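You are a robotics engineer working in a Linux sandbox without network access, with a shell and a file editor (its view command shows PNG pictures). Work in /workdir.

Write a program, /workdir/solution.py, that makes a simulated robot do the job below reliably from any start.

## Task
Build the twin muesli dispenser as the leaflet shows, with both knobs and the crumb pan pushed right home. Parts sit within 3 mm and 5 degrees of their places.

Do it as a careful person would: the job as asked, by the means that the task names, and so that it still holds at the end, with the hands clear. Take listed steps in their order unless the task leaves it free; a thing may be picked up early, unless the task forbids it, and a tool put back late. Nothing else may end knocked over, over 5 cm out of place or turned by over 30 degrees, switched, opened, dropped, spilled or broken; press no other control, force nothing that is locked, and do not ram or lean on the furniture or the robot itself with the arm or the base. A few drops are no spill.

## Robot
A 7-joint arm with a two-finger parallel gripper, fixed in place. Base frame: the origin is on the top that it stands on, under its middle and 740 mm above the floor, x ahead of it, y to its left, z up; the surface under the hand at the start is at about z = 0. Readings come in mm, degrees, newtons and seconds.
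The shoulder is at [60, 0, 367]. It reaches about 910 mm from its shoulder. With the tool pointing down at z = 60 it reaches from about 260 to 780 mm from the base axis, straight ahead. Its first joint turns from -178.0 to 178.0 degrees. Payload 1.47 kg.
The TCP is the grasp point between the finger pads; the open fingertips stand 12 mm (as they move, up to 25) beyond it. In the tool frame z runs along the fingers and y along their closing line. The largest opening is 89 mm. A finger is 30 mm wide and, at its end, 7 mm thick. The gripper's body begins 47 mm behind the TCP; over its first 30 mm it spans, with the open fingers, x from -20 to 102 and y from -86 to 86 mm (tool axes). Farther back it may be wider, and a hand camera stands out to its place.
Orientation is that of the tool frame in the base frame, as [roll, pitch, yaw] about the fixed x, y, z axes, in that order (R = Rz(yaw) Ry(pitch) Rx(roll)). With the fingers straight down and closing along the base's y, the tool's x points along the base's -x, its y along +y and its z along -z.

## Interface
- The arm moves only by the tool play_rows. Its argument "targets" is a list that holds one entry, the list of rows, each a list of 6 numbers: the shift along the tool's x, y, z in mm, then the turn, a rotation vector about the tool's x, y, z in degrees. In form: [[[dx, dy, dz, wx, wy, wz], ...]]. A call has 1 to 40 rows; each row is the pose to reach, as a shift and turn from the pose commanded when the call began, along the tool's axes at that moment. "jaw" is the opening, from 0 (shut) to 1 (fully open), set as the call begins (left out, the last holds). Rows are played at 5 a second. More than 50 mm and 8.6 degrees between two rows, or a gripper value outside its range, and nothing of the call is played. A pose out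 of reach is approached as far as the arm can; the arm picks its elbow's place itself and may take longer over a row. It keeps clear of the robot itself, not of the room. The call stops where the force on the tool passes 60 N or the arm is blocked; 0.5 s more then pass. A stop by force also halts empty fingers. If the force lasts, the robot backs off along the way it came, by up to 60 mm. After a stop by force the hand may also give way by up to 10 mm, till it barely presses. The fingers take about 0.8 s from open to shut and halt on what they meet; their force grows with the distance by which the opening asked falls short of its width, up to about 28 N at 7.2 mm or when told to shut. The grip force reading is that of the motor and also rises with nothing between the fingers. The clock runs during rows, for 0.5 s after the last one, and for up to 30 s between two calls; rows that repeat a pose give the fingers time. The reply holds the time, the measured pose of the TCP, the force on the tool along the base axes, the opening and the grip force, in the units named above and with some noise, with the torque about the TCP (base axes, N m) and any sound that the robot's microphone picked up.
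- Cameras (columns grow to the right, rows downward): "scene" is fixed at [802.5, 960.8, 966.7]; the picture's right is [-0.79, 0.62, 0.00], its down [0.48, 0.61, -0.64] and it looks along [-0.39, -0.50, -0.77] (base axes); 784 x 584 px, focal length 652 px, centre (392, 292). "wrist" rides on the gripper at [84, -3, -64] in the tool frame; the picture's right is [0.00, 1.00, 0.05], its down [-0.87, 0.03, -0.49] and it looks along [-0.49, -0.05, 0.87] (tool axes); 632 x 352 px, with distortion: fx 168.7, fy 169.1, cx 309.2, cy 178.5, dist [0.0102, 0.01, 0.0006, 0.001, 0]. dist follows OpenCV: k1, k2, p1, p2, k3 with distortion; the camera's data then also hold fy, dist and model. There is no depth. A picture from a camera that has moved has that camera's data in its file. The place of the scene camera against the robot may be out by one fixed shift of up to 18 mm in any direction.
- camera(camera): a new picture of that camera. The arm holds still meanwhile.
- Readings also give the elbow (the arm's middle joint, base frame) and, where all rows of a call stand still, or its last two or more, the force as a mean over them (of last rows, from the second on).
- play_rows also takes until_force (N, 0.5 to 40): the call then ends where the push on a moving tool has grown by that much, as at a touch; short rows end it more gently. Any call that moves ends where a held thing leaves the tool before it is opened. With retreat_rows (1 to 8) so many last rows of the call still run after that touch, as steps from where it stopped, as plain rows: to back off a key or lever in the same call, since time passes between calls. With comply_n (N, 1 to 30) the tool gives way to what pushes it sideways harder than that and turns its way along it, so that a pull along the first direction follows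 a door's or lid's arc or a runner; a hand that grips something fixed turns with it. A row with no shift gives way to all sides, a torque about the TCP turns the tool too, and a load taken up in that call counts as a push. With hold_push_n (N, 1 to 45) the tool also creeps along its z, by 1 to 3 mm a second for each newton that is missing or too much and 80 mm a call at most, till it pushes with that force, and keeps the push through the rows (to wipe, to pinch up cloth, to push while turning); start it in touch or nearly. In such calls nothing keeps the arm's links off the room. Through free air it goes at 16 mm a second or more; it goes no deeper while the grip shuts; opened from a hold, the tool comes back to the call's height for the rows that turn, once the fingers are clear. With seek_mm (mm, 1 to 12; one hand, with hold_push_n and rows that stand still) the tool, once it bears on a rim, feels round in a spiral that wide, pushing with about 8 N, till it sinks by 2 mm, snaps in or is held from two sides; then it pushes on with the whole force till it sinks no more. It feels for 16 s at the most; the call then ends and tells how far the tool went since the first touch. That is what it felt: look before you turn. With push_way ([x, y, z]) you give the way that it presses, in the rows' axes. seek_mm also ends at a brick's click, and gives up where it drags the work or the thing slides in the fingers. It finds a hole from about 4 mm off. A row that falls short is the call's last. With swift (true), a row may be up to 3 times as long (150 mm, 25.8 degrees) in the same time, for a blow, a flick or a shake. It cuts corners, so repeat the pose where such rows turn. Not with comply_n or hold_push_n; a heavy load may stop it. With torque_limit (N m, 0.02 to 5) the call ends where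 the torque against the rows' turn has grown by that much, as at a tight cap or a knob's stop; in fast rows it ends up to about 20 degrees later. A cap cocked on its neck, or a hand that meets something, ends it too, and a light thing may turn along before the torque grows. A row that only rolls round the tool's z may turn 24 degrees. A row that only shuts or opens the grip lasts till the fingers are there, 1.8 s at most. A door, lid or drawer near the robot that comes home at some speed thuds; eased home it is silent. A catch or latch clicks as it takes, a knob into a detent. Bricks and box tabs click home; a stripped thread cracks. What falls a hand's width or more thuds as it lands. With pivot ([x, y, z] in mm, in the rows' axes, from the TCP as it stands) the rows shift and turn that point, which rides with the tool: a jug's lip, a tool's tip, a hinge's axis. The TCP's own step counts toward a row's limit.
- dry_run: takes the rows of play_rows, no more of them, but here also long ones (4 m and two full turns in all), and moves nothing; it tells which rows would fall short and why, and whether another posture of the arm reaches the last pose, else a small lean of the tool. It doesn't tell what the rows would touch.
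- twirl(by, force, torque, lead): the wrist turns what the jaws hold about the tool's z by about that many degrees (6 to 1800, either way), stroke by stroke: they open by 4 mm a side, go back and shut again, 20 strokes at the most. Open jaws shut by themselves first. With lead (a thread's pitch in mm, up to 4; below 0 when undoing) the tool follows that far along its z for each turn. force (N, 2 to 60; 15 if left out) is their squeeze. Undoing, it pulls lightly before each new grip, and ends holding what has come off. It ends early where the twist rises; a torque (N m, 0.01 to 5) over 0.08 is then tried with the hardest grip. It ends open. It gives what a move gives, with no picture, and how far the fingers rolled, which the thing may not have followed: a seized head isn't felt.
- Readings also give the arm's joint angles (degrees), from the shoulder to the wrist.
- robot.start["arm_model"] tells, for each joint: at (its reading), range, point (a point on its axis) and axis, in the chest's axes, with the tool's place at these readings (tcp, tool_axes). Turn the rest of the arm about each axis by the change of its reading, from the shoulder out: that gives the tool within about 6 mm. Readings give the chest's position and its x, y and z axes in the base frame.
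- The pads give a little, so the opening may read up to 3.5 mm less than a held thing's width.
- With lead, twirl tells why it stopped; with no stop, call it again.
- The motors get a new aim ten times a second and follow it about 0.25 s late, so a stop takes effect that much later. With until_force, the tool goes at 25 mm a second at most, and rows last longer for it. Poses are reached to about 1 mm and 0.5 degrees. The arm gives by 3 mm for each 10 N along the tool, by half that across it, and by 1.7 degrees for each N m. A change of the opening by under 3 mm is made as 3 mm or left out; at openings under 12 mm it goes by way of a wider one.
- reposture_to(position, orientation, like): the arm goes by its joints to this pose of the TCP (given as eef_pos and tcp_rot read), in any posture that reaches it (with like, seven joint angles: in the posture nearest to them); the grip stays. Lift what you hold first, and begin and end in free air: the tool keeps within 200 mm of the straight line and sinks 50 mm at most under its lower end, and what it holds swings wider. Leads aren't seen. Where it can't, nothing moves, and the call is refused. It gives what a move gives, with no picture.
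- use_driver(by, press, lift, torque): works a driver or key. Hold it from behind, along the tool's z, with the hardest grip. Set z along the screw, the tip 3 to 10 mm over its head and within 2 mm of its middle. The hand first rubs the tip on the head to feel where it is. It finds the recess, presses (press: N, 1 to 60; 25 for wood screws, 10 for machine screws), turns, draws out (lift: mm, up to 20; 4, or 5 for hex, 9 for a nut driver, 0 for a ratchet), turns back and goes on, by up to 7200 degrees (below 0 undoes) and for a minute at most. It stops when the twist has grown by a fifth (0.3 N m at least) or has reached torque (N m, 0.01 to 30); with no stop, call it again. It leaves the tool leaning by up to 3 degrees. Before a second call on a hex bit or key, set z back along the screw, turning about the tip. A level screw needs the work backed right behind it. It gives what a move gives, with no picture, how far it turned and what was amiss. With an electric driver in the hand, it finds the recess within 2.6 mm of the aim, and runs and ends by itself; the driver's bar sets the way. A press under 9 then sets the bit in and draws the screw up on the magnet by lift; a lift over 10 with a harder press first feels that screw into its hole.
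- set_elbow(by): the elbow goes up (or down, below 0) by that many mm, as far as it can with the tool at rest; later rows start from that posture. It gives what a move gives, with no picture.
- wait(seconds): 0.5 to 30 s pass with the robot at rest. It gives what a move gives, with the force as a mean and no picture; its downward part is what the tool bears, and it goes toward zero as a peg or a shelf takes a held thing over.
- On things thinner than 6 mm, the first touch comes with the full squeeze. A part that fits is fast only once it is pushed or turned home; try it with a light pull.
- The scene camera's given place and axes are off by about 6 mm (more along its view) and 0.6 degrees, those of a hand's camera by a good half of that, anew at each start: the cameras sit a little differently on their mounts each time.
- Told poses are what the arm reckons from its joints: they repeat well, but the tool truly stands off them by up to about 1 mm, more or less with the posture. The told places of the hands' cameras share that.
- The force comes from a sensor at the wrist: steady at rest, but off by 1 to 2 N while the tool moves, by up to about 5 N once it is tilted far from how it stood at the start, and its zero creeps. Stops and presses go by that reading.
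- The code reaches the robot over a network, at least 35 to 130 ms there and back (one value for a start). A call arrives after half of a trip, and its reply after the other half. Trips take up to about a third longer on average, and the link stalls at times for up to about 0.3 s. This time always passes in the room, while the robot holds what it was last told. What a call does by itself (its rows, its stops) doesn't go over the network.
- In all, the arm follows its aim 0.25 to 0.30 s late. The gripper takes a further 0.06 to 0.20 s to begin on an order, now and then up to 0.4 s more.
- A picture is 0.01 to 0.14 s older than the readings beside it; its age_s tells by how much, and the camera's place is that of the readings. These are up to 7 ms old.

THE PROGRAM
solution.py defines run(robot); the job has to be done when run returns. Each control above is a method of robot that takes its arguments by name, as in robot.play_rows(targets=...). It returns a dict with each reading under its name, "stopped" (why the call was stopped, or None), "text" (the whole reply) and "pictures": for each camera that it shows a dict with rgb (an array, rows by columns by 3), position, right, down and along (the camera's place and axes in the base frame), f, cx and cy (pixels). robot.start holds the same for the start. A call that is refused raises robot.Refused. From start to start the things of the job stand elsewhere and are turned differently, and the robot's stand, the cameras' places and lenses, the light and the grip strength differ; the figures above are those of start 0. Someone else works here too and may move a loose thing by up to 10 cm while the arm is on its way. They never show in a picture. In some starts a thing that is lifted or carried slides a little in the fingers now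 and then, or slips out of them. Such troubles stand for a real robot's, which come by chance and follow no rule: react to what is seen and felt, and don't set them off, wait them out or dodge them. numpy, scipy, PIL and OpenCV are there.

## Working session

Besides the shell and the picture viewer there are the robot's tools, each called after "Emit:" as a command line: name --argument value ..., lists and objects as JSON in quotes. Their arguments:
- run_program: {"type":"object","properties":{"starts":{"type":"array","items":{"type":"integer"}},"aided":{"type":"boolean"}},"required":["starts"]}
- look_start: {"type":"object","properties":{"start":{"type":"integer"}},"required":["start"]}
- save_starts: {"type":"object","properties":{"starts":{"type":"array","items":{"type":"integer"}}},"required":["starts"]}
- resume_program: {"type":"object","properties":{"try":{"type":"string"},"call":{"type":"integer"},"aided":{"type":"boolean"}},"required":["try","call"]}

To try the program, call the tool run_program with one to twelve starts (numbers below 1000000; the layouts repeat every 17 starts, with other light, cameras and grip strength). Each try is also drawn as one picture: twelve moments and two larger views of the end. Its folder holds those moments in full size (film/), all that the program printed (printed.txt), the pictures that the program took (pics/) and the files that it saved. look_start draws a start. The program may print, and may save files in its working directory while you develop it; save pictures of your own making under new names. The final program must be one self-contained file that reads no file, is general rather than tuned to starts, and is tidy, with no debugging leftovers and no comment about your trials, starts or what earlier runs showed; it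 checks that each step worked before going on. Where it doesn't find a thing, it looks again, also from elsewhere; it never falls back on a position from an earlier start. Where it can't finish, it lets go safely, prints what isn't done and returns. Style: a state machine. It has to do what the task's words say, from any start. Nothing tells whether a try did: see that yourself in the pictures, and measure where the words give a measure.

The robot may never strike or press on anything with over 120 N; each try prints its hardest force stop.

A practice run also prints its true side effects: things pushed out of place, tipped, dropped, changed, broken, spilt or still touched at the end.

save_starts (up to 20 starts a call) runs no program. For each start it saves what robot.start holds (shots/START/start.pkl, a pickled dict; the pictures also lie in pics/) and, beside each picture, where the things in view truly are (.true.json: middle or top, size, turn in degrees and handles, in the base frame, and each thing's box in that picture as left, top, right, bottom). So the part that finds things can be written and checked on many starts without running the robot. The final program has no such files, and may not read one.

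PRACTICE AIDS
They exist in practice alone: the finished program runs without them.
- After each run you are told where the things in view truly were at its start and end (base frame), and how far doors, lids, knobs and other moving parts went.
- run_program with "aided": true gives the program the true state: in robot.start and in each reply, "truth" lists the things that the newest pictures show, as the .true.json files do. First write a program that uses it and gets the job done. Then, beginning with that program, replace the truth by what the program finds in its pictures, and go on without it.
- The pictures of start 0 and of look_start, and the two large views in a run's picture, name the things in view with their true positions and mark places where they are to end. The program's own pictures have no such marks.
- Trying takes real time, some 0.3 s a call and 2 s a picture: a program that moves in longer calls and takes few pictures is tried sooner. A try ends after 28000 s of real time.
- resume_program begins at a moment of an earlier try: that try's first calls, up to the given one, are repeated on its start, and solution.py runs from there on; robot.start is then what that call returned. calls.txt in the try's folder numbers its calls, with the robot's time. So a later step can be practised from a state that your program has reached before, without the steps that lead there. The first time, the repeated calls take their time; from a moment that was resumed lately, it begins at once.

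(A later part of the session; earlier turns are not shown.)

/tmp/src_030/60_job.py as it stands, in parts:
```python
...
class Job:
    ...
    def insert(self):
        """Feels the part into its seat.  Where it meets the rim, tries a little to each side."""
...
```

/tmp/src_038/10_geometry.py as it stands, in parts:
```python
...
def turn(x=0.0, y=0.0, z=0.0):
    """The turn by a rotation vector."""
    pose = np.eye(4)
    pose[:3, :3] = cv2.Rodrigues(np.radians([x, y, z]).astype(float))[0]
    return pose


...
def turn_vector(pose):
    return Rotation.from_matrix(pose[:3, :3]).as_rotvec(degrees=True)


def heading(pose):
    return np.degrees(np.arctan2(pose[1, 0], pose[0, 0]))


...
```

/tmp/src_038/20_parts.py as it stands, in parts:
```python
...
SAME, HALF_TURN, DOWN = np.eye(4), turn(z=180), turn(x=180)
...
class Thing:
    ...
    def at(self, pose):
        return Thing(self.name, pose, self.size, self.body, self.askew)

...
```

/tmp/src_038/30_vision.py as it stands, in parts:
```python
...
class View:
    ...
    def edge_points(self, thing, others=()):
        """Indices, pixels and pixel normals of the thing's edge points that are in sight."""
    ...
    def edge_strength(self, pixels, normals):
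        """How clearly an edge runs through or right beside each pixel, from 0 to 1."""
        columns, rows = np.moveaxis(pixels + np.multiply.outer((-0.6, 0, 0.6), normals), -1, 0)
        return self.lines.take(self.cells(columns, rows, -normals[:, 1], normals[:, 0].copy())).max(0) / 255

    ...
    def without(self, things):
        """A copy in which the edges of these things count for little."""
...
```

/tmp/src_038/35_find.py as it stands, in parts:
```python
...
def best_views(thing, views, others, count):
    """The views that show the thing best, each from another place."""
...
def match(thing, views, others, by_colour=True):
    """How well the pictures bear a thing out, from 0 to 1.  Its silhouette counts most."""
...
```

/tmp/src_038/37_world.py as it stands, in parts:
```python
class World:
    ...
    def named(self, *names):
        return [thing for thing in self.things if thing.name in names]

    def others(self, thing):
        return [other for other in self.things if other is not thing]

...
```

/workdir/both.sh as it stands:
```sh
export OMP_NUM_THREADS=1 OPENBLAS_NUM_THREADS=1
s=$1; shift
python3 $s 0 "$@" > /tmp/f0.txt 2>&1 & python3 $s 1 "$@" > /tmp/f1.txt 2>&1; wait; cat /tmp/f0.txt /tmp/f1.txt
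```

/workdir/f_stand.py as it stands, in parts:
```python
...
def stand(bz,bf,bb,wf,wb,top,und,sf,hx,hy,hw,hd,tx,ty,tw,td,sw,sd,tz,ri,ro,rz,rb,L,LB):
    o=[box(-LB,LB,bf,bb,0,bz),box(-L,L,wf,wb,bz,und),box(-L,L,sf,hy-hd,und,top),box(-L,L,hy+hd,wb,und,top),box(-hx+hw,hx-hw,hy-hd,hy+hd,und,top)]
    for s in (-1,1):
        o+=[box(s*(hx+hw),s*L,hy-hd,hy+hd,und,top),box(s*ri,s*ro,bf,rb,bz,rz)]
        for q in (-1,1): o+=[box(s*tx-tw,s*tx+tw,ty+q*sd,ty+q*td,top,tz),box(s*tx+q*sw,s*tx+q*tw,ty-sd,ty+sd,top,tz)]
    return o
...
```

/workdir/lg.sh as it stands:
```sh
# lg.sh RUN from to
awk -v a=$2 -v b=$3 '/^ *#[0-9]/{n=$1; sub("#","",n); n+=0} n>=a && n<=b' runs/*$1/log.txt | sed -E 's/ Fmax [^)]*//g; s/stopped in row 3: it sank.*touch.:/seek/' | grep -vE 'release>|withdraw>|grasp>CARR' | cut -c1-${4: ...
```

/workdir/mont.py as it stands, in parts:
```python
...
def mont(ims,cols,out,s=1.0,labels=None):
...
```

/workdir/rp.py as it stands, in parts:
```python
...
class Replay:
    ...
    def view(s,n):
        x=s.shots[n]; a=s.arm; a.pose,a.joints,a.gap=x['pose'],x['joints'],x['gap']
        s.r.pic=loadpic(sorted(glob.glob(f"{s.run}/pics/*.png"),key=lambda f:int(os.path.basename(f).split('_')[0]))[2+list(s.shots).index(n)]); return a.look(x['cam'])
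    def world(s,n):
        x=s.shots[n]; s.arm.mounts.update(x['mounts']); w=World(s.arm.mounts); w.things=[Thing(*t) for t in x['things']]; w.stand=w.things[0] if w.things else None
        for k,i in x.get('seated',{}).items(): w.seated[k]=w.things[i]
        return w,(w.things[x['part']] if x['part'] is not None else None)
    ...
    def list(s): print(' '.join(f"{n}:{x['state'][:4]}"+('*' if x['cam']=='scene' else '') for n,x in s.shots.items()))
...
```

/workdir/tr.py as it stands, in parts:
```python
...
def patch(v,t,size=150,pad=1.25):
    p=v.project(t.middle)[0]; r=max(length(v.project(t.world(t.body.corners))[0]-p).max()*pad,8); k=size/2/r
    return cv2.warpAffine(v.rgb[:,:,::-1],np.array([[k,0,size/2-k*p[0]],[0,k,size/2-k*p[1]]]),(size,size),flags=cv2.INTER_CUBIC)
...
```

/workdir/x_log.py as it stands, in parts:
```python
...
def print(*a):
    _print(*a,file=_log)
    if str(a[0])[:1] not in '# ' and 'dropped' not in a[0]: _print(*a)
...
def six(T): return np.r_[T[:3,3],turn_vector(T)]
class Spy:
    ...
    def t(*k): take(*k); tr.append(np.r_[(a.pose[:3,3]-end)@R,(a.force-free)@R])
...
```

```bash
cd /workdir && sh lg.sh 038_start98 0 700 230 | head -120
```

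```text
#45 survey>SEAR   cpu8
#54 search>CHOO hopper:1mm|43 missing []  cpu117
#54 choose>APPR == crumb pan cost 6 w4 lean 0,0 
#69 approach>GRAS  pan[0.2,0.8,-0.1|66] pan[-0.1,0.4,-0.2|49] pan[0.1,-0.1,-0.1|47]
#71 grasp>None gap 24.0 
GRASP: the fingers did not close on the pan
#73 recover>CHOO  
#73 choose>APPR == crumb pan cost 7 w4 lean 0,0 
#86 approach>GRAS  pan[0.1,0.3,-0.1|57] pan[-0.5,0.4,0.3|58] pan[-0.2,0.2,0.1|53]
#88 grasp>None gap 24.0 
GRASP: the fingers did not close on the pan
#90 recover>CHOO  
#90 choose>APPR == crumb pan cost 14 w4 lean 0,0 
#105 approach>GRAS  pan[0,-0.2,-0.1|58] pan[-0.1,-0.1,0.1|44] pan[-0.1,0.3,0.1|46]
#107 grasp>None gap 24.0 
GRASP: the fingers did not close on the pan
#109 recover>CHOO  
#109 choose>APPR == crumb pan cost 14 w4 lean 15,15 
#120 approach>GRAS  pan[0.2,0.1,0|61] pan[-0.1,0,0|52] pan[-0.4,0.1,0|59]
    #123 play_rows stopped in row 3: the held thing left the tool; the commanded pose is   F [0.2, 0.2, 0.0]
#123 grasp>None gap 0.0 
GRASP: stopped in row 3: the held thing left the tool; the commanded pose is now the measured one
#125 recover>SEAR  
#156 search>CHOO wheel:1mm|46 muesli tag:1mm|34 granola tag:1mm|38 hopper:1mm|43 missing []  cpu53
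#156 choose>APPR == crumb pan cost 15 w4 lean 0,0 
#168 approach>GRAS  pan[0.3,1.1,0.1|56] pan[0,0.1,0|59] pan[-0.1,0.2,0.2|57]
#170 grasp>None gap 24.0 
GRASP: the fingers did not close on the pan
#172 recover>CHOO  
#172 choose>APPR == crumb pan cost 6 w4 lean 0,0 
#187 approach>GRAS  pan[0.2,-0.1,-0.2|56] pan[-0.1,-0.1,0.1|49] pan[0,-0.2,0|45] cpu13
#189 grasp>None gap 24.0 
GRASP: the fingers did not close on the pan
#191 recover>CHOO  
#191 choose>APPR == crumb pan cost 17 w4 lean 15,15 
#204 approach>GRAS  pan[-0.1,0.2,0|56] pan[0,-0.1,0|47] pan[0.1,-0.1,-0.2|57] cpu6
    #207 play_rows stopped in row 3: the held thing left the tool; the commanded pose is   F [0.1, 0.7, 0.2]
#207 grasp>None gap 0.0 
GRASP: stopped in row 3: the held thing left the tool; the commanded pose is now the measured one
#209 recover>SEAR  
#240 search>CHOO wheel:1mm|48 muesli tag:1mm|31 hopper:1mm|42 missing []  cpu44
#240 choose>APPR == crumb pan cost 6 w4 lean 0,0 
#253 approach>GRAS  pan[0.1,0.5,0.2|56] pan[-0.3,0.1,0.2|68] pan[0,-0.2,0|67]
#264 carry>LOWE  held[0,0.2,-0.2|45] stand[0.4,0.1,-0.1|65] held[0,-0.4,-0.3|48] stand[0,-0.1,0|64] stand[0,0,0|17]
#279 lower>RELE  creep(0)
#307 push>CHEC  stand[0,-0.5,0|41] creep(-1.2)
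#309 check>CHOO  stand[-0.3,2.4,0.1|63] seated[-1,-0.4,1.9,1.4,-0.1,-0.1|57]
#309 choose>APPR == muesli tag cost 8 w4 lean 0,0 
#321 approach>GRAS  mues[-0.1,-0.3,-0.2|60] mues[0.4,-0.1,0.1|62] mues[0.1,-0.2,-0.3|63]
#330 carry>LOWE  held[0,-0.3,0|67] stand[0.1,-0.2,0.1|71] held[0,-0.1,0.2|63] stand[0,0.1,0|70] stand[0,-0.2,0|69]
#357 lower>RELE  creep(0.7) centre(0.8,-0.8,-0.6,0)
#359 steady>WITH  sway -0.1/[0]
#364 check>CHOO  stand[-0.3,-0.1,0.2|72] seated[0.7,0.1,1.1,-0.4,0,-1.3|59]
#364 choose>APPR == granola tag cost 1 w4 lean 0,0 
#377 approach>GRAS  gran[-0.3,0.2,0.3|69] gran[0.5,-0.4,-0.4|63] gran[0.1,-0.1,-0.1|63]
#386 carry>LOWE  held[0,-0.5,-0.5|59] stand[-0.3,0.3,-0.2|71] held[0,0.1,-0.3|56] stand[0.3,0.1,-0.1|73] stand[-0.3,-0.1,0|68]
#414 lower>RELE  creep(0.2) centre(0.7,-0.7,0)
#416 steady>WITH  sway 0.2/[]
#421 check>CHOO  stand[0.1,-0.1,-0.1|69] seated[0.4,-0.2,0.7,0.4,0.8,-0.3|67]
#421 choose>APPR == right chute cost 2 w58 lean 0,0 
#433 approach>GRAS  chut[-0.1,-0.3,0|70] chut[-0.1,0,0|67] chut[0.2,-0.4,0.7|63]
#442 carry>LOWE  held[0,0.5,0|68] stand[0.3,0.4,0.1|70] held[0,0.4,0.3|67] stand[0,-0.2,0|72] stand[-0.1,0.1,0|69]
#459 lower>RELE  creep(0.6)
#465 check>CHOO  stand[-0.1,-0.1,0|70] seated[1.1,-0.6,0.1,-0.5,-0.4,0.2|68]
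#465 choose>APPR == left chute cost 49 w3 lean 15,15 
#482 approach>GRAS  chut[-0.7,0.4,0.5|53] chut[-0.5,-0.3,0.2|71] chut[-0.9,-0.5,0.1|68]
#496 carry>LOWE  held[0,-0.1,-0.9|63] stand[-0.3,-0.1,0.1|70] held[-0.1,0.3,-0.8|64] stand[0,0,0|72] stand[0,-0.8,-0.3|63] cpu6
#514 lower>RELE  creep(0)
#520 check>CHOO  stand[-0.2,0.9,0.2|71] seated[0.6,-0.4,-0.8,-0.5,-0.2,-0.6|74]
#520 choose>APPR == left wheel cost 14 w58 lean 0,0 
#533 approach>GRAS  whee[0.1,0.1,0.8|55] whee[-0.1,-0.2,-0.1|61] whee[-0.2,-0.2,0|66]
#543 carry>LOWE  held[0,0.4,0.3|67] stand[0,0.1,0|68] held[0,0.6,0.8|68] stand[-0.1,0,0.1|68] stand[0.5,-0.2,-0.2|61]
#565 lower>RELE  creep(0.5)
the left wheel does not sit right
#576 check>RECO  stand[-0.5,0,0.2|71] seated[2.4,-1.2,3.1,-0.4,-1.6,-1|58] seated[1.8,-1.2,2.8,0.3,-2.3,-1.5|62]
#576 recover>CHOO  
#576 choose>APPR == left wheel cost 32 w58 lean 2,0 
#590 approach>GRAS  whee[0.1,0.5,-0.2|50] whee[-0.1,0.2,0|44] whee[0,0.1,-0.1|40]
#599 carry>LOWE  held[0,1.6,-0.6|51] stand[0.1,0.2,0|69] held[0,-0.4,-0.6|60] stand[-0.1,0,0|68] stand[0.4,-0.3,-0.2|65]
#621 lower>RELE  creep(1.2)
the left wheel does not sit right
#632 check>RECO  stand[-0.4,0.3,0.2|71] seated[2.4,0,3.8,0.4,-17,0.4|56] seated[1.3,-0.6,3.5,0.3,-4.5,-0.9|59]
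#632 recover>CHOO  
#632 choose>APPR == left wheel cost 31 w58 lean 4,0 
#646 approach>None  missing ['wheel'] whee[-0.1,0.1,1|38] whee[-0.3,0,-0.5|23] whee[0.2,0,-0.8|0]
APPROACH: the wheel is gone
#648 recover>SEAR  
#681 search>CHOO wheel:1mm|47 hopper:1mm|42 missing ['wheel']  cpu62
#681 choose>APPR == left wheel cost 56 w58 lean 15,15 
#690 approach>GRAS  whee[0.1,-0.1,-0.3|56] whee[0.1,0,0|65] whee[0.2,0,0.2|65]
```

View /workdir/runs/038_start98/film.png

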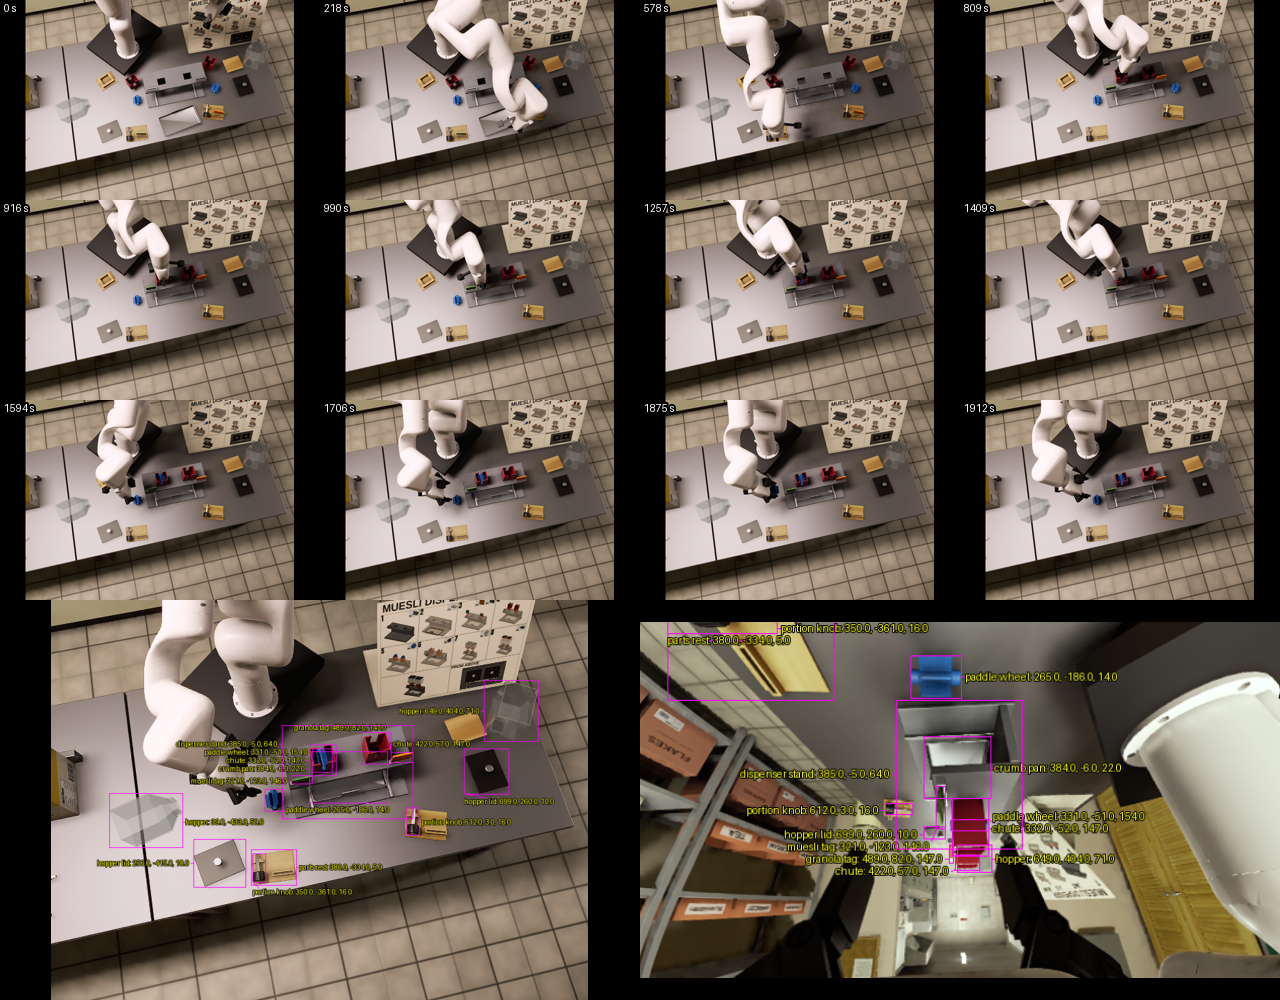

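```bash
cd /workdir && export OMP_NUM_THREADS=1 OPENBLAS_NUM_THREADS=1 && cat > /tmp/t2.py <<'E'
import sys; sys.path.insert(0,'/workdir')
from rp import *
R=Replay('038_start98'); last=None
for n,x in R.shots.items():
    w,p=R.world(n)
    T={t['name']:t for t in x['truth'] or []}
    if 'dispenser stand' in T and w.stand is not None:
        st=T['dispenser stand']; Rz=turn(z=st['yaw'])[:3,:3]
        o=[f"size {w.stand.size:.3f}/{st['size'][0]/320:.3f}",(w.stand.middle-st['centre']).round(), st['tilt']]
        for k in ('crumb pan','muesli tag'):
            if k in T: o+= [((np.array(T[k]['centre'])-st['centre'])@Rz).round(),T[k]['tilt']]
        pan=w.named('pan')
        if pan and 'crumb pan' in T: o+=[round(heading(pan[0].pose)),T['crumb pan']['yaw']]
        s=' '.join(map(str,o))
        if x['cam']=='scene': print(n,x['state'],s)
print(six(x['mounts']['wrist']) if 0 else (x['mounts']['wrist'][:3,3],turn_vector(x['mounts']['wrist'])))
E
python3 /tmp/t2.py | awk 'NR%2==0' ; sh lg.sh 038_start98 690 900 330 | head -12
```

```text
62 approach size 1.035/1.038 [-1. -0. -0.] 0 [ -13. -196.  -52.] 0 [-235. -221.  -41.] 0 58 -122.0
78 approach size 1.035/1.038 [-1. -0. -0.] 0 [ -13. -196.  -52.] 0 [-235. -221.  -41.] 0 58 -122.0
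98 approach size 1.035/1.038 [-1. -0. -0.] 0 [ -13. -196.  -52.] 0 [-235. -221.  -41.] 0 59 -122.0
114 approach size 1.035/1.038 [-1. -0. -0.] 0 [ -13. -196.  -52.] 0 [-235. -221.  -41.] 0 59 -122.0
177 approach size 1.035/1.038 [-1. -0. -0.] 0 [ -15. -193.  -52.] 0 [-235. -221.  -41.] 0 63 -117.0
187 approach size 1.035/1.038 [-1. -0. -0.] 0 [ -15. -193.  -52.] 0 [-235. -221.  -41.] 0 63 -117.0
198 approach size 1.035/1.038 [-1. -0. -0.] 0 [ -15. -193.  -52.] 0 [-235. -221.  -41.] 0 63 -117.0
260 carry size 1.035/1.038 [-1. -0. -0.] 0 [  -1. -111.  127.] 1 [-235. -221.  -41.] 0 50 50.0
309 check size 1.035/1.038 [ 1. -1. -0.] 0 [ -1.   6. -42.] 0 [-235. -222.  -41.] 0 50 50.0
327 carry size 1.035/1.038 [-1.  0. -0.] 0 [ -1.   6. -42.] 0 [-134.  -24.  153.] 0 50 50.0
364 check size 1.035/1.038 [-1.  0. -0.] 0 [ -2.   5. -42.] 0 [-133.  -25.   83.] 0 50 50.0
493 carry size 1.035/1.038 [-1. -0. -0.] 0 [ -2.   5. -42.] 0 [-133.  -25.   83.] 0 50 50.0
520 check size 1.035/1.038 [-1. -1. -0.] 0 [ -2.   5. -42.] 0 [-133.  -25.   83.] 0 50 50.0
543 carry size 1.035/1.038 [-2. -1. -0.] 0 [ -2.   5. -42.] 0 [-133.  -25.   83.] 0 50 50.0
576 check size 1.035/1.038 [-1. -1. -0.] 0 [ -2.   5. -42.] 0 [-133.  -25.   83.] 0 50 50.0
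583 approach size 1.035/1.038 [-1. -1. -0.] 0 [ -2.   5. -42.] 0 [-133.  -25.   83.] 0 50 50.0
596 carry size 1.035/1.038 [-1. -1. -0.] 0 [ -2.   5. -42.] 0 [-133.  -25.   83.] 0 50 50.0
627 check size 1.035/1.038 [-1. -1. -0.] 0 [ -2.   5. -42.] 0 [-133.  -25.   83.] 0 50 50.0
636 approach size 1.035/1.038 [-2. -1. -0.] 0 [ -2.   5. -42.] 0 [-133.  -25.   83.] 0 50 50.0
646 approach size 1.035/1.038 [-2. -1. -0.] 0 [ -2.   5. -42.] 0 [-133.  -25.   83.] 0 50 50.0
699 carry size 1.035/1.038 [-2. -1. -0.] 0 [ -2.   5. -42.] 0 [-133.  -25.   83.] 0 50 50.0
798 carry size 1.035/1.038 [-0.  3. -0.] 0 [ -2.   4. -42.] 0 [-133.  -27.   82.] 6 50 50.0
895 carry size 1.035/1.038 [-4. -1. -0.] 0 [ -1.   3. -42.] 0 [-133.  -25.   82.] 6 50 50.0
995 carry size 1.035/1.038 [-0.  2. -0.] 0 [ -1.   1. -42.] 0 [-132.  -26.   82.] 6 50 50.0
1021 check size 1.035/1.038 [-1.  0. -0.] 0 [ -1.   1. -42.] 0 [-132.  -26.   82.] 6 50 50.0
1063 approach size 1.035/1.038 [-1.  0. -0.] 0 [ -1.   1. -42.] 0 [-132.  -26.   82.] 6 50 50.0
1079 carry size 1.035/1.038 [-1. -0. -0.] 0 [ -1.   1. -42.] 0 [-132.  -26.   82.] 6 50 50.0
1176 carry size 1.035/1.038 [-1.  0. -0.] 0 [ -1.   0. -42.] 0 [-132.  -27.   82.] 6 50 50.0
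(array([ 1.34, -3.11, -5.85]), array([-0.4 ,  0.13, -0.19]))
#690 approach>GRAS  whee[0.1,-0.1,-0.3|56] whee[0.1,0,0|65] whee[0.2,0,0.2|65]
#702 carry>LOWE  held[0.1,0.3,1.3|65] stand[0.1,0.1,0.1|71] held[0,0.2,1.2|58] stand[0.3,0,0|73] stand[0.5,-0.1,0|64]
    #720 play_rows  {'the tool went since the first touch': [-0.3, 0.6, -0.2]} F [-1.4, -0.9, 4.7]
    #753 play_rows  {'the tool went since the first touch': [-0.2, -0.2, -1.3]} F [0.4, -1.5, 3.3]
    #786 play_rows  {'the tool went since the first touch': [-0.7, 0.4, -0.2]} F [-0.1, -1.8, 3.6]
#792 lower>None  creep(41) SEEK(-0.4,0.5,-0.1) creep(41) creep(41) creep(42) creep(41) creep(42) SEEK(-0.4,-0.2,-1.5) creep(41) creep(41) creep(41) creep(41) creep(41) SEEK(-0.8,0.4,-0.1) creep(41)
LOWER: the wheel does not go in
#795 recover>CARR  
#801 carry>LOWE  held[0.1,0.3,1.2|57] stand[-3.4,-1.2,-0.1|68] held[0.1,0.5,1.2|64] stand[0.2,-0.2,0|72] stand[0.2,-0.1,0|61]
    #819 play_rows  {'the tool went since the first touch': [-1.4, 1.4, -3.7]} F [-3.9, -1.3, 5.7]
    #850 play_rows  {'the tool went since the first touch': [1.8, -3.2, -3.6]} F [-1.3, 1.7, 2.4]
    #883 play_rows  {'the tool went since the first touch': [1.0, 3.7, -4.0]} F [-4.0, -0.3, 4.0]
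```

```bash
cd /workdir && cat src/35_find.py src/30_vision.py
```

```text
# --------------------------------------------------------------------------
# Finding things
# --------------------------------------------------------------------------

def nudge(values):
    return shift(*values[:3]) @ turn(*values[3:6])


def thinned(items, count):
    return items[np.linspace(0, len(items) - 1, min(count, len(items))).astype(int)]


def grid(frame, half_x, half_y, step):
    """Points that cover a rectangle around the origin of a frame."""
    x, y = np.meshgrid(np.arange(-half_x, half_x + 1, step), np.arange(-half_y, half_y + 1, step))
    return carry(frame, np.column_stack([x.ravel(), y.ravel(), np.zeros(x.size)]))


def best_views(thing, views, others, count):
    """The views that show the thing best, each from another place."""
    points, chosen = thing.world(thinned(thing.shape.skin, 30)), []
    others = [other for other in others if other is not thing]
    worth = [view.sees(points, others).mean() ** 2 * view.detail(thing.middle) for view in views]
    for k in np.argsort(worth)[::-1]:
        if worth[k] > 0.05 and all(length(views[k].eye - view.eye) > 10 for view in chosen):
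            chosen.append(views[k])
    return chosen[:count]


def refit(thing, views, others, spreads, reaches, axes=SAME):
    """Fits a thing's pose.  `spreads` are along and about `axes`, then for its size."""
    pose, size, pivot = thing.pose, thing.size, shift(*thing.middle - axes[:3, 3]) @ axes

    def apply(values):
        thing.pose = pivot @ nudge(values) @ inverse(pivot) @ pose
        thing.size = size + values[6:].sum()

    fit_edges([(thing, view) for view in views], others, apply, spreads, reaches)


def match(thing, views, others, by_colour=True):
    """How well the pictures bear a thing out, from 0 to 1.  Its silhouette counts most."""
    edges, weights, colours = [[0]], [[8]], []
    for view in views:
        index, pixels, normals = view.edge_points(thing, others)
        if len(index):
            points = thing.shape.outline.points[index]
            edges.append(view.edge_strength(pixels, normals))
            inner = thing.body.hides(points, 2 * points - thing.local(view.eye))
            weights.append(np.where(inner, 0.35, 1) * (1 - 0.75 * view.glare(pixels)))
        if thing.shape.hue and by_colour:
            points = thing.world(thing.shape.core)
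            points = points[view.sees(points, [other for other in others if other is not thing])]
            hues = sample(view.hue(thing.shape.hue), view.project(points)[0]) / 255
            colours.append(hues.sum() / (len(points) + 5))
    # Glare washes colours out, so the best views decide.
    colour = ramp(np.mean(sorted(colours)[-3:]), -0.05, 0.28) if colours else 1
    return np.average(np.concatenate(edges), weights=np.concatenate(weights)) * colour


def lettering(tag, views, others):
    """How much paler a tag is along its writing than along the same strip of its lower half."""
    contrasts, weights = [0], [0.05]
    for view in views:
        facing = unit(tag.local(view.eye) - tag.body.middle)[1]
        strips = tag.world([(x, 2 * np.sign(facing), z) for z in (29.5, 15.5) for x in range(-16, 17, 2)])
        if view.sees(strips, others).all():
            upper, lower = np.log(sample(view.tone, view.project(strips)[0]).min(1)).reshape(2, -1)
            contrasts.append(np.percentile(upper - lower, 30))
            weights.append((facing * view.detail(tag.middle)) ** 2)
    return np.average(contrasts, weights=weights)


def rough_match(thing, turns, spots, view):
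    """A quick measure of fit in one view, for the thing in each turn at each spot."""
    outline, matrix = thing.shape.outline, view.matrix
    eyes = ((view.eye - spots - turns[:, None, :3, 3]) @ turns[:, :3, :3]).reshape(-1, 3) / thing.size
    cameras = np.repeat((matrix @ turns)[:, None], len(spots), 1).astype(np.float32)
    cameras[..., 3] += spots @ matrix[:, :3].T
    cameras = cameras.reshape(-1, 3, 4)
    aspects, scores = np.rint(unit(eyes) * 2.4) @ (49, 7, 1), np.zeros(len(eyes))
    for aspect in np.unique(aspects):
        alike = np.flatnonzero(aspects == aspect)
        eye = eyes[alike].mean(0)
        index = np.flatnonzero(outline.showing(eye))
        if not thing.shape.clear:
            index = index[~thing.body.hides(outline.points[index], eye)]
        index = thinned(index, 56) if len(index) else [0]
        points = np.vstack([outline.points[index].T * thing.size, np.ones(len(index))]).astype(np.float32)
        ways = outline.ways[index].T.astype(np.float32)
        for batch in np.array_split(alike, len(alike) // 1000 + 1):
            rows = cameras[batch].swapaxes(0, 1)
            (u, v, depth), (du, dv, deeper) = rows @ points, rows[..., :3] @ ways
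            u, v = (u, v) / np.maximum(depth, 1)
            scores[batch] = view.near_lines.take(view.cells(u, v, du - u * deeper, dv - v * deeper)).mean(1)
    return scores.reshape(len(turns), len(spots)) / 127


def guesses(thing, turns, spots, views, others, count):
    """The likeliest poses of a thing among these turns and spots, as things."""
    turns = np.array(turns)
    middles = spots + thing.at(turns[0]).middle
    worth = np.array([view.sees(middles, others) * view.detail(middles) for view in views])
    used = (worth > 0) & (worth >= np.sort(worth, 0)[-4:][0])
    colour = np.ones(len(spots))
    if thing.shape.hue:
        colours = [(seen > 0) * view.hue_near(thing.shape.hue, middles)
                   for view, seen in zip(views, worth)]
        colour = np.sort(colours, 0)[-4:].mean(0)
        used &= colour > 0.2
    scores = np.zeros((len(turns), len(spots)))
    for view, use in zip(views, used):
        for batch in np.array_split(np.flatnonzero(use), len(turns) * use.sum() // 200000 + 1):
            scores[:, batch] += rough_match(thing, turns, spots[batch], view)
    scores *= ramp(colour, -0.3, 0.4) / (used.sum(0) + 0.5)
    found = []
    while len(found) < count and scores.max(initial=0) > 0.05:
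        way, spot = np.unravel_index(scores.argmax(), scores.shape)
        found.append(thing.at(shift(*spots[spot]) @ turns[way]))
        scores[np.ix_([apart(other, turns[way])[1] < 25 for other in turns],
                      length(spots - spots[spot]) < 8 + thing.body.radius / 5)] = 0
    return found


def resting_turns(thing, rest, step):
    """The thing lying in one way, turned about the upright in steps of so many degrees."""
    rest = thing.at(SAME).frame(rest)
    repeats = any(apart(HALF_TURN @ rest, rest @ twin)[1] < 1 for twin in thing.shape.twins)
    span = 180 if repeats else 360
    count = round(span / step)
    return [turn(z=span * k / count) @ rest for k in range(count)]


def nearest_twin(thing, pose):
    """Of the poses in which the thing looks as it does, the one that is turned most like this one."""
    return min((thing.pose @ twin for twin in thing.shape.twins), key=lambda twin: apart(twin, pose)[1])


def mismatch(thing, pose):
    """Distance and angle by which the thing is off a pose."""
    return length(thing.middle - thing.at(pose).middle), apart(nearest_twin(thing, pose), pose)[1]


def misfit(part, seat):
    """The same for a part in its seat, where wheels and knobs are free to spin."""
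    distance, angle = mismatch(part, seat)
    if part.name in ("wheel", "knob"):
        angle = np.degrees(np.arccos(min(1, abs(part.pose[:3, 1] @ seat[:3, 1]))))
    return distance, angle


def overlap(thing, other):
    """How deep one thing reaches into the other's bounds."""
    if length(thing.middle - other.middle) > thing.body.radius * thing.size + other.body.radius * other.size:
        return 0
    planes = other.body.wrapping
    points = other.local(thing.world(thinned(thing.shape.skin, 300)))
    return -(points @ planes[:, :3].T + planes[:, 3]).max(1).min()
# --------------------------------------------------------------------------
# Pictures and edge fitting
# --------------------------------------------------------------------------

# Colours, by the logs of red over green, of blue over green, and of green over its surroundings.
HUES = {
    "red": lambda red, blue, light: ramp(red, 0.4, 0.7) * ramp(red + 2 * blue, -0.1, 0.3),
    "blue": lambda red, blue, light: ramp(blue - red, 0.45, 0.8) * ramp(blue, 0.05, 0.2),
    "green": lambda red, blue, light: ramp(-red, 0.05, 0.25) * ramp(-blue, 0.1, 0.35),
    "orange": lambda red, blue, light: ramp(red, 0.25, 0.6) * ramp(-blue, 0.2, 0.5),
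    "wood": lambda red, blue, light: ramp(red, -0.02, 0.08) * ramp(-blue, 0.1, 0.25),
    "dark": lambda red, blue, light: ramp(-light, 0.15, 0.6) * 0.45,
}


def sample(image, pixels):
    """Bilinear values of an image at an array of pixels of any shape."""
    flat = pixels.reshape(-1, 2).astype(np.float32)
    padded = np.vstack([flat, np.zeros((-len(flat) % 1024 or 1024, 2), np.float32)])
    values = cv2.remap(image, padded.reshape(-1, 1024, 2), None, cv2.INTER_LINEAR,
                       borderMode=cv2.BORDER_REPLICATE)
    return values.reshape(len(padded), -1)[:len(flat)].reshape(pixels.shape[:-1] + image.shape[2:])


def ramp(values, start, end):
    return np.clip((values - start) / (end - start), 0, 1)


class View:
    """One picture.  `mounts` holds the corrections to the cameras' told places."""

    SLANTS = 12

    def __init__(self, picture, camera, mounts, robot_parts):
        self.camera, self.mounts, self.robot_parts = camera, mounts, robot_parts
        self.told = placed(picture["position"], [picture["right"], picture["down"], picture["along"]])
        self.focal = picture["f"]
        self.lens = np.array([(self.focal, 0, picture["cx"]),
                              (0, picture.get("fy", self.focal), picture["cy"]), (0, 0, 1)], float)
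        self.extent = picture["rgb"].shape[1::-1]
        maps = cv2.initUndistortRectifyMap(self.lens, np.array(picture.get("dist", [0] * 5), float),
                                           None, self.lens, self.extent, cv2.CV_32FC1)
        self.rgb = cv2.remap(np.ascontiguousarray(picture["rgb"], np.uint8), *maps, cv2.INTER_CUBIC,
                             borderMode=cv2.BORDER_REPLICATE)
        self.tone = cv2.GaussianBlur(np.sqrt((self.rgb + np.float32(10)) * 255), (0, 0), 0.55)
        self.hues, self.source = {}, None

    @property
    def eye(self):
        return (self.told @ self.mounts[self.camera])[:3, 3]

    @property
    def matrix(self):
        return self.lens @ inverse(self.told @ self.mounts[self.camera])[:3]

    def project(self, points):
        """The points' pixels, and which of them lie in the picture."""
        rays = carry(self.matrix, points)
        pixels = rays[..., :2] / np.maximum(rays[..., 2:], 1.0)
        inside = ((pixels > 5) & (pixels + 6 < self.extent)).all(-1) & (rays[..., 2] > 15)
        return pixels, inside & (length(pixels - self.lens[:2, 2]) < 1.5 * self.focal)

    def sees(self, points, things):
        """Which points are in the picture and hidden neither by the robot nor by the things."""
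        seen = self.project(points)[1]
        for blocker in [*things, *self.robot_parts]:
            if seen.any() and not (blocker.shape and blocker.shape.clear):
                seen[seen] = ~blocker.hides(points[seen], self.eye)
        return seen

    def detail(self, points):
        """Pixels per mm at these points."""
        return self.focal / length(points - self.eye)

    def edge_points(self, thing, others=()):
        """Indices, pixels and pixel normals of the thing's edge points that are in sight."""
        outline = thing.shape.outline
        index = np.flatnonzero(outline.showing(thing.local(self.eye)))
        points = thing.world(outline.points[index])
        pixels = self.project(points)[0]
        along = self.project(thing.world(outline.points[index] + outline.ways[index]))[0] - pixels
        seen = length(along) > 0.3 * self.detail(points)
        seen &= self.sees(points, [thing, *(other for other in others if other is not thing)])
        return index[seen], pixels[seen], unit(along[seen]) @ [[0, 1], [-1, 0]]

    def hue(self, name):
        """How well each pixel has this colour, from 0 to 255."""
        if name not in self.hues:
            logs = 2 * np.log(self.tone)
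            chroma = logs[..., ::2] - logs[..., 1:2]
            red, blue = np.moveaxis(chroma - np.median(chroma[::8, ::8], (0, 1)), -1, 0)
            light = logs[..., 1] - cv2.blur(logs[..., 1], (61, 61))
            self.hues[name] = (255 * HUES[name](red, blue, light)).astype(np.uint8)
        return self.hues[name]

    def hue_near(self, name, points):
        """How well the best patch close to each point has this colour, from 0 to 1."""
        patches = cv2.dilate(cv2.blur(self.hue(name), (5, 5)), np.ones((15, 15), np.uint8))
        return sample(patches, self.project(points)[0]) / 255

    def lines(self):
        """For each slant, how clearly an edge runs that way through each pixel (0 to 255)."""
        x, y = np.meshgrid(*[np.arange(-4.0, 5)] * 2)
        slopes = []
        for angle in np.arange(self.SLANTS) * np.pi / self.SLANTS:
            along, across = x * np.cos(angle) + y * np.sin(angle), y * np.cos(angle) - x * np.sin(angle)
            kernel = across * np.exp(-along**2 / 8 - across**2 / 0.9)
            slope = cv2.filter2D(self.tone, -1, kernel / np.sum(kernel * across))
            slopes.append(np.sqrt(cv2.transform(slope * slope, np.ones((1, 3)))))
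        steepest = np.max(slopes, 0)
        grain = np.clip(3 * np.percentile(steepest[::4, ::4], 35), 1.5, 4)
        noise = np.maximum(grain, 2 * cv2.erode(steepest, np.ones((9, 9), np.uint8)))  # shadows fade slowly
        return np.array([
            255 * slope**2 / (slope**2 + noise**2) * (slope > 0.88 * steepest)
            * (slope > 0.75 * cv2.dilate(slope, np.ones((3, 3), np.uint8))) for slope in slopes], np.uint8)

    def near_lines(self):
        """The same, widened by some pixels and less what mere clutter would give."""
        wide = [cv2.GaussianBlur(cv2.dilate(lines, np.ones((3, 3), np.uint8)), (0, 0), 1.3)
                for lines in self.lines]
        return np.array([(lines - 0.6 * cv2.blur(lines, (21, 21))) / 2 for lines in wide], np.int8)

    def cells(self, columns, rows, right, down):
        """The flat indices into `lines` for edges that run (right, down) at these pixels."""
        slants = cv2.phase(right, down).reshape(right.shape) * np.float32(self.SLANTS / np.pi) + 0.5
        width, height = self.extent
        index = slants.astype(np.int32) % self.SLANTS * height + np.clip(rows + 0.5, 0, height - 1).astype(np.int32)
        return index * width + np.clip(columns + 0.5, 0, width - 1).astype(np.int32)

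    def edge_strength(self, pixels, normals):
        """How clearly an edge runs through or right beside each pixel, from 0 to 1."""
        columns, rows = np.moveaxis(pixels + np.multiply.outer((-0.6, 0, 0.6), normals), -1, 0)
        return self.lines.take(self.cells(columns, rows, -normals[:, 1], normals[:, 0].copy())).max(0) / 255

    def glare(self, pixels):
        """How washed out the picture is around each pixel, from 0 to 1."""
        around = sample(self.rgb, pixels + np.array([[(-2, -2)], [(-2, 2)], [(2, -2)], [(2, 2)]]))
        return ramp(around.min((0, 2)), 225, 248)

    def without(self, things):
        """A copy in which the edges of these things count for little."""
        known = np.zeros(self.lines.shape, np.uint8)
        for thing in things:
            index, _, normals = self.edge_points(thing, things)
            if len(index):
                outline, share = thing.shape.outline, np.linspace(-0.5, 0.5, 15)[:, None, None]
                points = outline.points[index] + share * outline.ways[index] * outline.spans[index, None]
                columns, rows = np.moveaxis(self.project(thing.world(points))[0], -1, 0)
                known.put(self.cells(columns, rows, -normals[:, 1], normals[:, 0].copy()), 1)
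        known |= np.roll(known, 1, 0) | np.roll(known, -1, 0)
        known = np.array([cv2.dilate(layer, np.ones((3, 3), np.uint8)) for layer in known], bool)
        rest = copy.copy(self)
        rest.source = self
        rest.lines = np.where(known, np.minimum(self.lines, 70), self.lines)
        rest.near_lines = np.where(known, np.minimum(self.near_lines, 15), self.near_lines)
        return rest

    def nearest_edges(self, pixels, normals, reach):
        """Per pixel: how far along its normal the likeliest edge is, and how clear (0 to 1)."""
        across = np.arange(-np.ceil(reach) - 1.5, np.ceil(reach) + 1.6, 0.5)
        tangents = normals @ [[0, 1], [-1, 0]]
        grid = (pixels[:, None, None] + across[:, None, None] * normals[:, None, None]
                + np.arange(-3, 3.1, 1.5)[:, None] * tangents[:, None, None])
        profile = sample(self.tone, grid).mean(2)
        slope = length(profile[:, 2:] - profile[:, :-2])
        before, here, after = slope[:, :-2], slope[:, 1:-1], slope[:, 2:]
        offsets = across[2:-2] + 0.25 * (after - before) / np.maximum(2 * here - before - after, 1e-3)
        floor = np.maximum(3.0, 0.3 * cv2.dilate(slope, np.ones((1, 13), np.uint8))[:, 1:-1])
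        clear = np.where((here >= before) & (here > after), here**2 / (here**2 + floor**2), 0)
        best = np.argmax(clear * np.exp(-(offsets / reach) ** 2), 1)
        rows = np.arange(len(pixels))
        return np.clip(offsets[rows, best], -2 * reach, 2 * reach), clear[rows, best]


def fit_edges(pairs, others, apply, spreads, reaches):
    """Draws the edges of (thing, view) pairs onto those in the pictures.

    `apply(values)` sets the unknowns, `spreads` says how far each may be off,
    and `reaches` lists the search width in pixels for each round.
    """
    steps = np.diag(np.array(spreads, float))[np.flatnonzero(spreads)]
    amounts = np.zeros(len(steps))
    for reach in reaches:
        apply(amounts @ steps)
        matches, errors, weights = [], [], []
        for thing, view in pairs:
            index, pixels, normals = view.edge_points(thing, others)
            if len(index):
                offsets, clear = view.nearest_edges(pixels, normals, reach)
                matches.append((thing, view, index, pixels, normals))
                errors.append(offsets)
                weights.append(clear**2)
        if not matches:
            break
        errors, weights, columns = np.concatenate(errors), np.concatenate(weights), []
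        weights /= max(1, weights.sum() / 40 / len(matches))  # points on one edge err alike
        for step in steps:
            apply(amounts @ steps + step * 1e-3)
            columns.append(np.concatenate([
                np.sum((view.project(thing.world(thing.shape.outline.points[index]))[0] - pixels)
                       * normals, 1) for thing, view, index, pixels, normals in matches]) * 1e3)
        slopes, change = np.column_stack(columns), np.zeros(len(steps))
        for _ in range(4):
            robust = weights / (1 + ((errors - slopes @ change) / (0.4 * reach)) ** 2) ** 2
            change = np.linalg.solve(slopes.T * robust @ slopes + np.eye(len(steps)),
                                     slopes.T * robust @ errors - amounts)
        amounts = amounts + change
    apply(amounts @ steps)
```

```bash
cd /workdir && export OMP_NUM_THREADS=1 OPENBLAS_NUM_THREADS=1 && cat > /tmp/t3.py <<'E'
import sys; sys.path.insert(0,'/workdir')
from rp import *
R=Replay('038_start98'); w,p=R.world(61)
V={n:R.view(n) for n in R.shots if n<70}
flip=p.at(p.pose@HALF_TURN); ims=[];L=[]
B=best_views(p,[v for n,v in V.items() if n<50],w.things,6)
for n,v in V.items():
    if len(v.edge_points(p,w.others(p))[0])>30:
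        print(n,v.camera,v in B,round(match(p,[v],w.others(p)),2),round(match(flip,[v],w.others(p)),2))
        if v in B or n>60: ims.append(patch(v,p,300,1.0)); L.append(n)
print(match(p,B,w.others(p)),match(flip,B,w.others(p)))
mont(ims,4,'v/a.png',labels=L)
E
python3 /tmp/t3.py
```

```text
2 scene False 0.67 0.63
5 wrist False 0.55 0.48
7 wrist False 0.57 0.57
9 wrist True 0.57 0.65
11 wrist False 0.49 0.55
13 wrist True 0.49 0.55
18 wrist False 0.54 0.55
25 wrist False 0.49 0.5
27 wrist False 0.53 0.58
29 wrist False 0.55 0.57
35 wrist False 0.48 0.47
36 scene True 0.67 0.64
38 wrist True 0.64 0.64
40 wrist True 0.66 0.6
42 wrist True 0.61 0.61
44 wrist False 0.38 0.39
45 scene False 0.68 0.64
54 scene False 0.66 0.63
58 wrist False 0.62 0.55
59 scene False 0.59 0.58
61 wrist False 0.54 0.51
62 scene False 0.5 0.5
68 wrist False 0.45 0.5
69 scene False 0.49 0.49
0.6748008465442303 0.68561776999093
```

View /workdir/v/a.png

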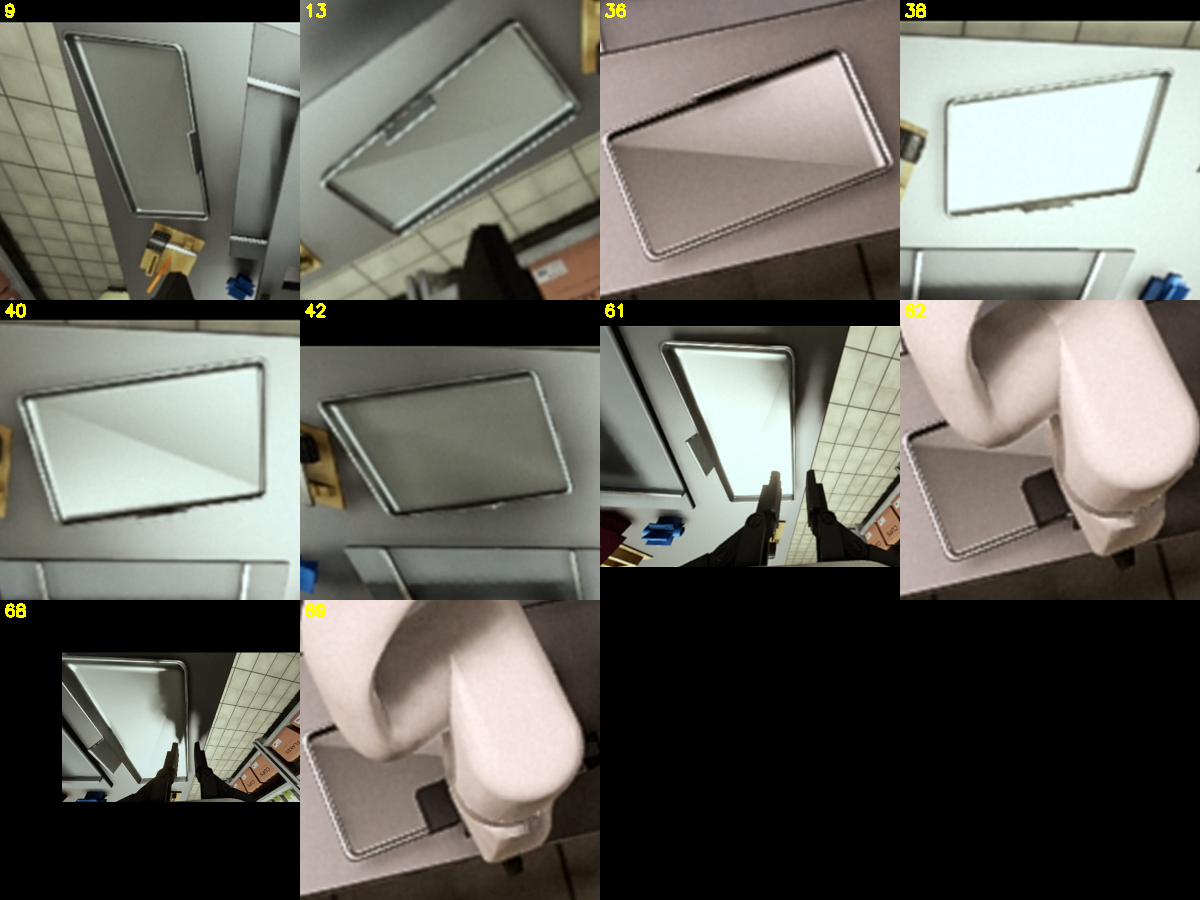

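```bash
cd /workdir && export OMP_NUM_THREADS=1 OPENBLAS_NUM_THREADS=1 && ls runs | tr '\n' ' ' && cat > t_pan.py <<'E'
from rp import *
def handle(pan,views,others):
    e=[[0]]
    for view in views:
        index,pixels,normals=view.edge_points(pan,others)
        high=pan.shape.outline.points[index,2]>24
        if high.any(): e.append(view.edge_strength(pixels[high],normals[high]))
    return np.concatenate(e).mean()
runs=[os.path.dirname(f) for f in sorted(glob.glob('runs/0[23]*/log.pkl'))]
seen={}
for r in runs: seen[r.split('start')[1]]=r
for r in list(seen.values())[int(sys.argv[1])::2]:
  try:
    R=Replay(r); ns=[n for n,x in R.shots.items() if x['state']=='approach']
    w,p=R.world(ns[0])
    if p.name!='pan': continue
    V=[R.view(n) for n,x in R.shots.items() if x['state']=='survey']; o=w.others(p)
    flip=p.at(p.pose@HALF_TURN); B=best_views(p,V,o,6); C=[R.view(n) for n in ns[:3]]
    M=[v.without([]) for v in V[:0]]
    print(r[5:],'all %.2f %.2f'%(handle(p,V,o),handle(flip,V,o)),'best %.2f %.2f'%(handle(p,B,o),handle(flip,B,o)),'appr %.2f %.2f'%(handle(p,C,o),handle(flip,C,o)),'match %.2f %.2f'%(match(p,B,o),match(flip,B,o)),flush=True)
  except Exception as e: print(r,repr(e)[:50])
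E
sh both.sh t_pan.py
```

```text
002_start1 003_start0 004_start14 006_start14 007_start10 008_start10 009_start0 010_start4 010_start5 011_start0 011_start1 011_start10 011_start11 011_start2 011_start3 011_start4 011_start5 011_start6 011_start7 011_start8 011_start9 012_start2 013_start2 014_start2 015_start2 016_start2 017_start2 018_start2 019_start0 019_start5 019_start7 020_start0 020_start3 020_start5 020_start7 021_start34 021_start35 021_start36 021_start37 021_start38 021_start39 021_start42 021_start46 021_start47 021_start48 021_start49 021_start50 022_start34 022_start38 022_start39 023_start39 024_start37 024_start38 024_start42 024_start46 024_start47 024_start50 025_start50 026_start37 026_start40 026_start42 026_start43 026_start44 026_start48 027_start37 028_start37 029_start37 030_start52 030_start53 030_start56 030_start58 030_start62 030_start66 031_start41 031_start45 031_start53 031_start66 032_start41 033_start41 034_start51 034_start54 034_start55 034_start57 035_start54 035_start59 035_start60 035_start61 035_start63 035_start65 036_start71 036_start72 036_start76 036_start81 037_start68 037_start69 037_start70 037_start76 038_start68 038_start69 038_start76 038_start98 020_start0 all 0.50 0.33 best 0.48 0.34 appr 0.73 0.12 match 0.58 0.57
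020_start5 all 0.54 0.23 best 0.50 0.10 appr 0.69 0.21 match 0.56 0.51
022_start34 all 0.59 0.18 best 0.58 0.10 appr 0.44 0.06 match 0.65 0.58
runs/021_start36 IndexError('list index out of range')
024_start38 all 0.53 0.34 best 0.55 0.39 appr 0.65 0.16 match 0.68 0.64
026_start42 all 0.53 0.28 best 0.55 0.29 appr 0.59 0.13 match 0.66 0.62
024_start47 all 0.48 0.32 best 0.54 0.32 appr 0.61 0.16 match 0.67 0.64
runs/021_start49 IndexError('list index out of range')
026_start40 all 0.58 0.19 best 0.65 0.20 appr 0.60 0.13 match 0.66 0.56
026_start44 all 0.52 0.26 best 0.54 0.17 appr 0.47 0.01 match 0.69 0.60
031_start53 all 0.52 0.27 best 0.48 0.26 appr 0.64 0.20 match 0.69 0.63
030_start58 all 0.46 0.29 best 0.56 0.23 appr 0.57 0.02 match 0.68 0.62
031_start66 all 0.49 0.28 best 0.49 0.30 appr 0.61 0.08 match 0.62 0.58
031_start45 all 0.56 0.31 best 0.62 0.28 appr 0.67 0.14 match 0.62 0.59
035_start54 all 0.49 0.32 best 0.43 0.31 appr 0.61 0.13 match 0.69 0.66
034_start57 all 0.56 0.33 best 0.64 0.38 appr 0.43 0.11 match 0.64 0.59
035_start60 all 0.60 0.31 best 0.62 0.35 appr 0.57 0.07 match 0.62 0.57
035_start63 all 0.59 0.19 best 0.59 0.14 appr 0.64 0.06 match 0.64 0.60
036_start71 all 0.45 0.10 best 0.50 0.08 appr 0.59 0.00 match 0.66 0.60
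038_start76 all 0.53 0.22 best 0.56 0.35 appr 0.64 0.07 match 0.66 0.61
038_start68 all 0.61 0.25 best 0.67 0.28 appr 0.58 0.01 match 0.66 0.60
037_start70 all 0.53 0.25 best 0.51 0.28 appr 0.60 0.16 match 0.66 0.62
020_start3 all 0.42 0.39 best 0.31 0.26 appr 0.61 0.03 match 0.53 0.52
020_start7 all 0.56 0.27 best 0.51 0.24 appr 0.75 0.02 match 0.54 0.50
runs/021_start35 IndexError('list index out of range')
026_start37 all 0.55 0.30 best 0.50 0.29 appr 0.56 0.12 match 0.68 0.64
022_start39 all 0.55 0.33 best 0.55 0.33 appr 0.66 0.01 match 0.68 0.64
024_start46 all 0.53 0.28 best 0.57 0.32 appr 0.71 0.03 match 0.65 0.62
026_start48 all 0.50 0.15 best 0.51 0.16 appr 0.72 0.01 match 0.66 0.60
024_start50 all 0.61 0.27 best 0.57 0.37 appr 0.67 0.23 match 0.66 0.64
026_start43 all 0.53 0.37 best 0.53 0.40 appr 0.79 0.01 match 0.67 0.64
030_start52 all 0.51 0.23 best 0.52 0.23 appr 0.58 0.01 match 0.66 0.62
030_start56 all 0.59 0.26 best 0.60 0.29 appr 0.60 0.08 match 0.67 0.63
030_start62 all 0.56 0.23 best 0.53 0.20 appr 0.69 0.02 match 0.66 0.62
runs/033_start41 IndexError('list index out of range')
034_start51 all 0.57 0.26 best 0.61 0.14 appr 0.83 0.01 match 0.67 0.61
034_start55 all 0.50 0.34 best 0.46 0.39 appr 0.61 0.03 match 0.67 0.64
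035_start59 all 0.64 0.14 best 0.67 0.16 appr 0.75 0.04 match 0.65 0.58
035_start61 all 0.56 0.25 best 0.58 0.19 appr 0.68 0.04 match 0.63 0.59
035_start65 all 0.58 0.23 best 0.62 0.23 appr 0.63 0.01 match 0.70 0.63
036_start72 all 0.51 0.26 best 0.49 0.41 appr 0.62 0.05 match 0.68 0.64
036_start81 all 0.44 0.33 best 0.36 0.31 appr 0.36 0.18 match 0.67 0.61
038_start69 all 0.56 0.23 best 0.60 0.19 appr 0.53 0.01 match 0.71 0.61
038_start98 all 0.50 0.48 best 0.42 0.46 appr 0.73 0.39 match 0.65 0.67
```

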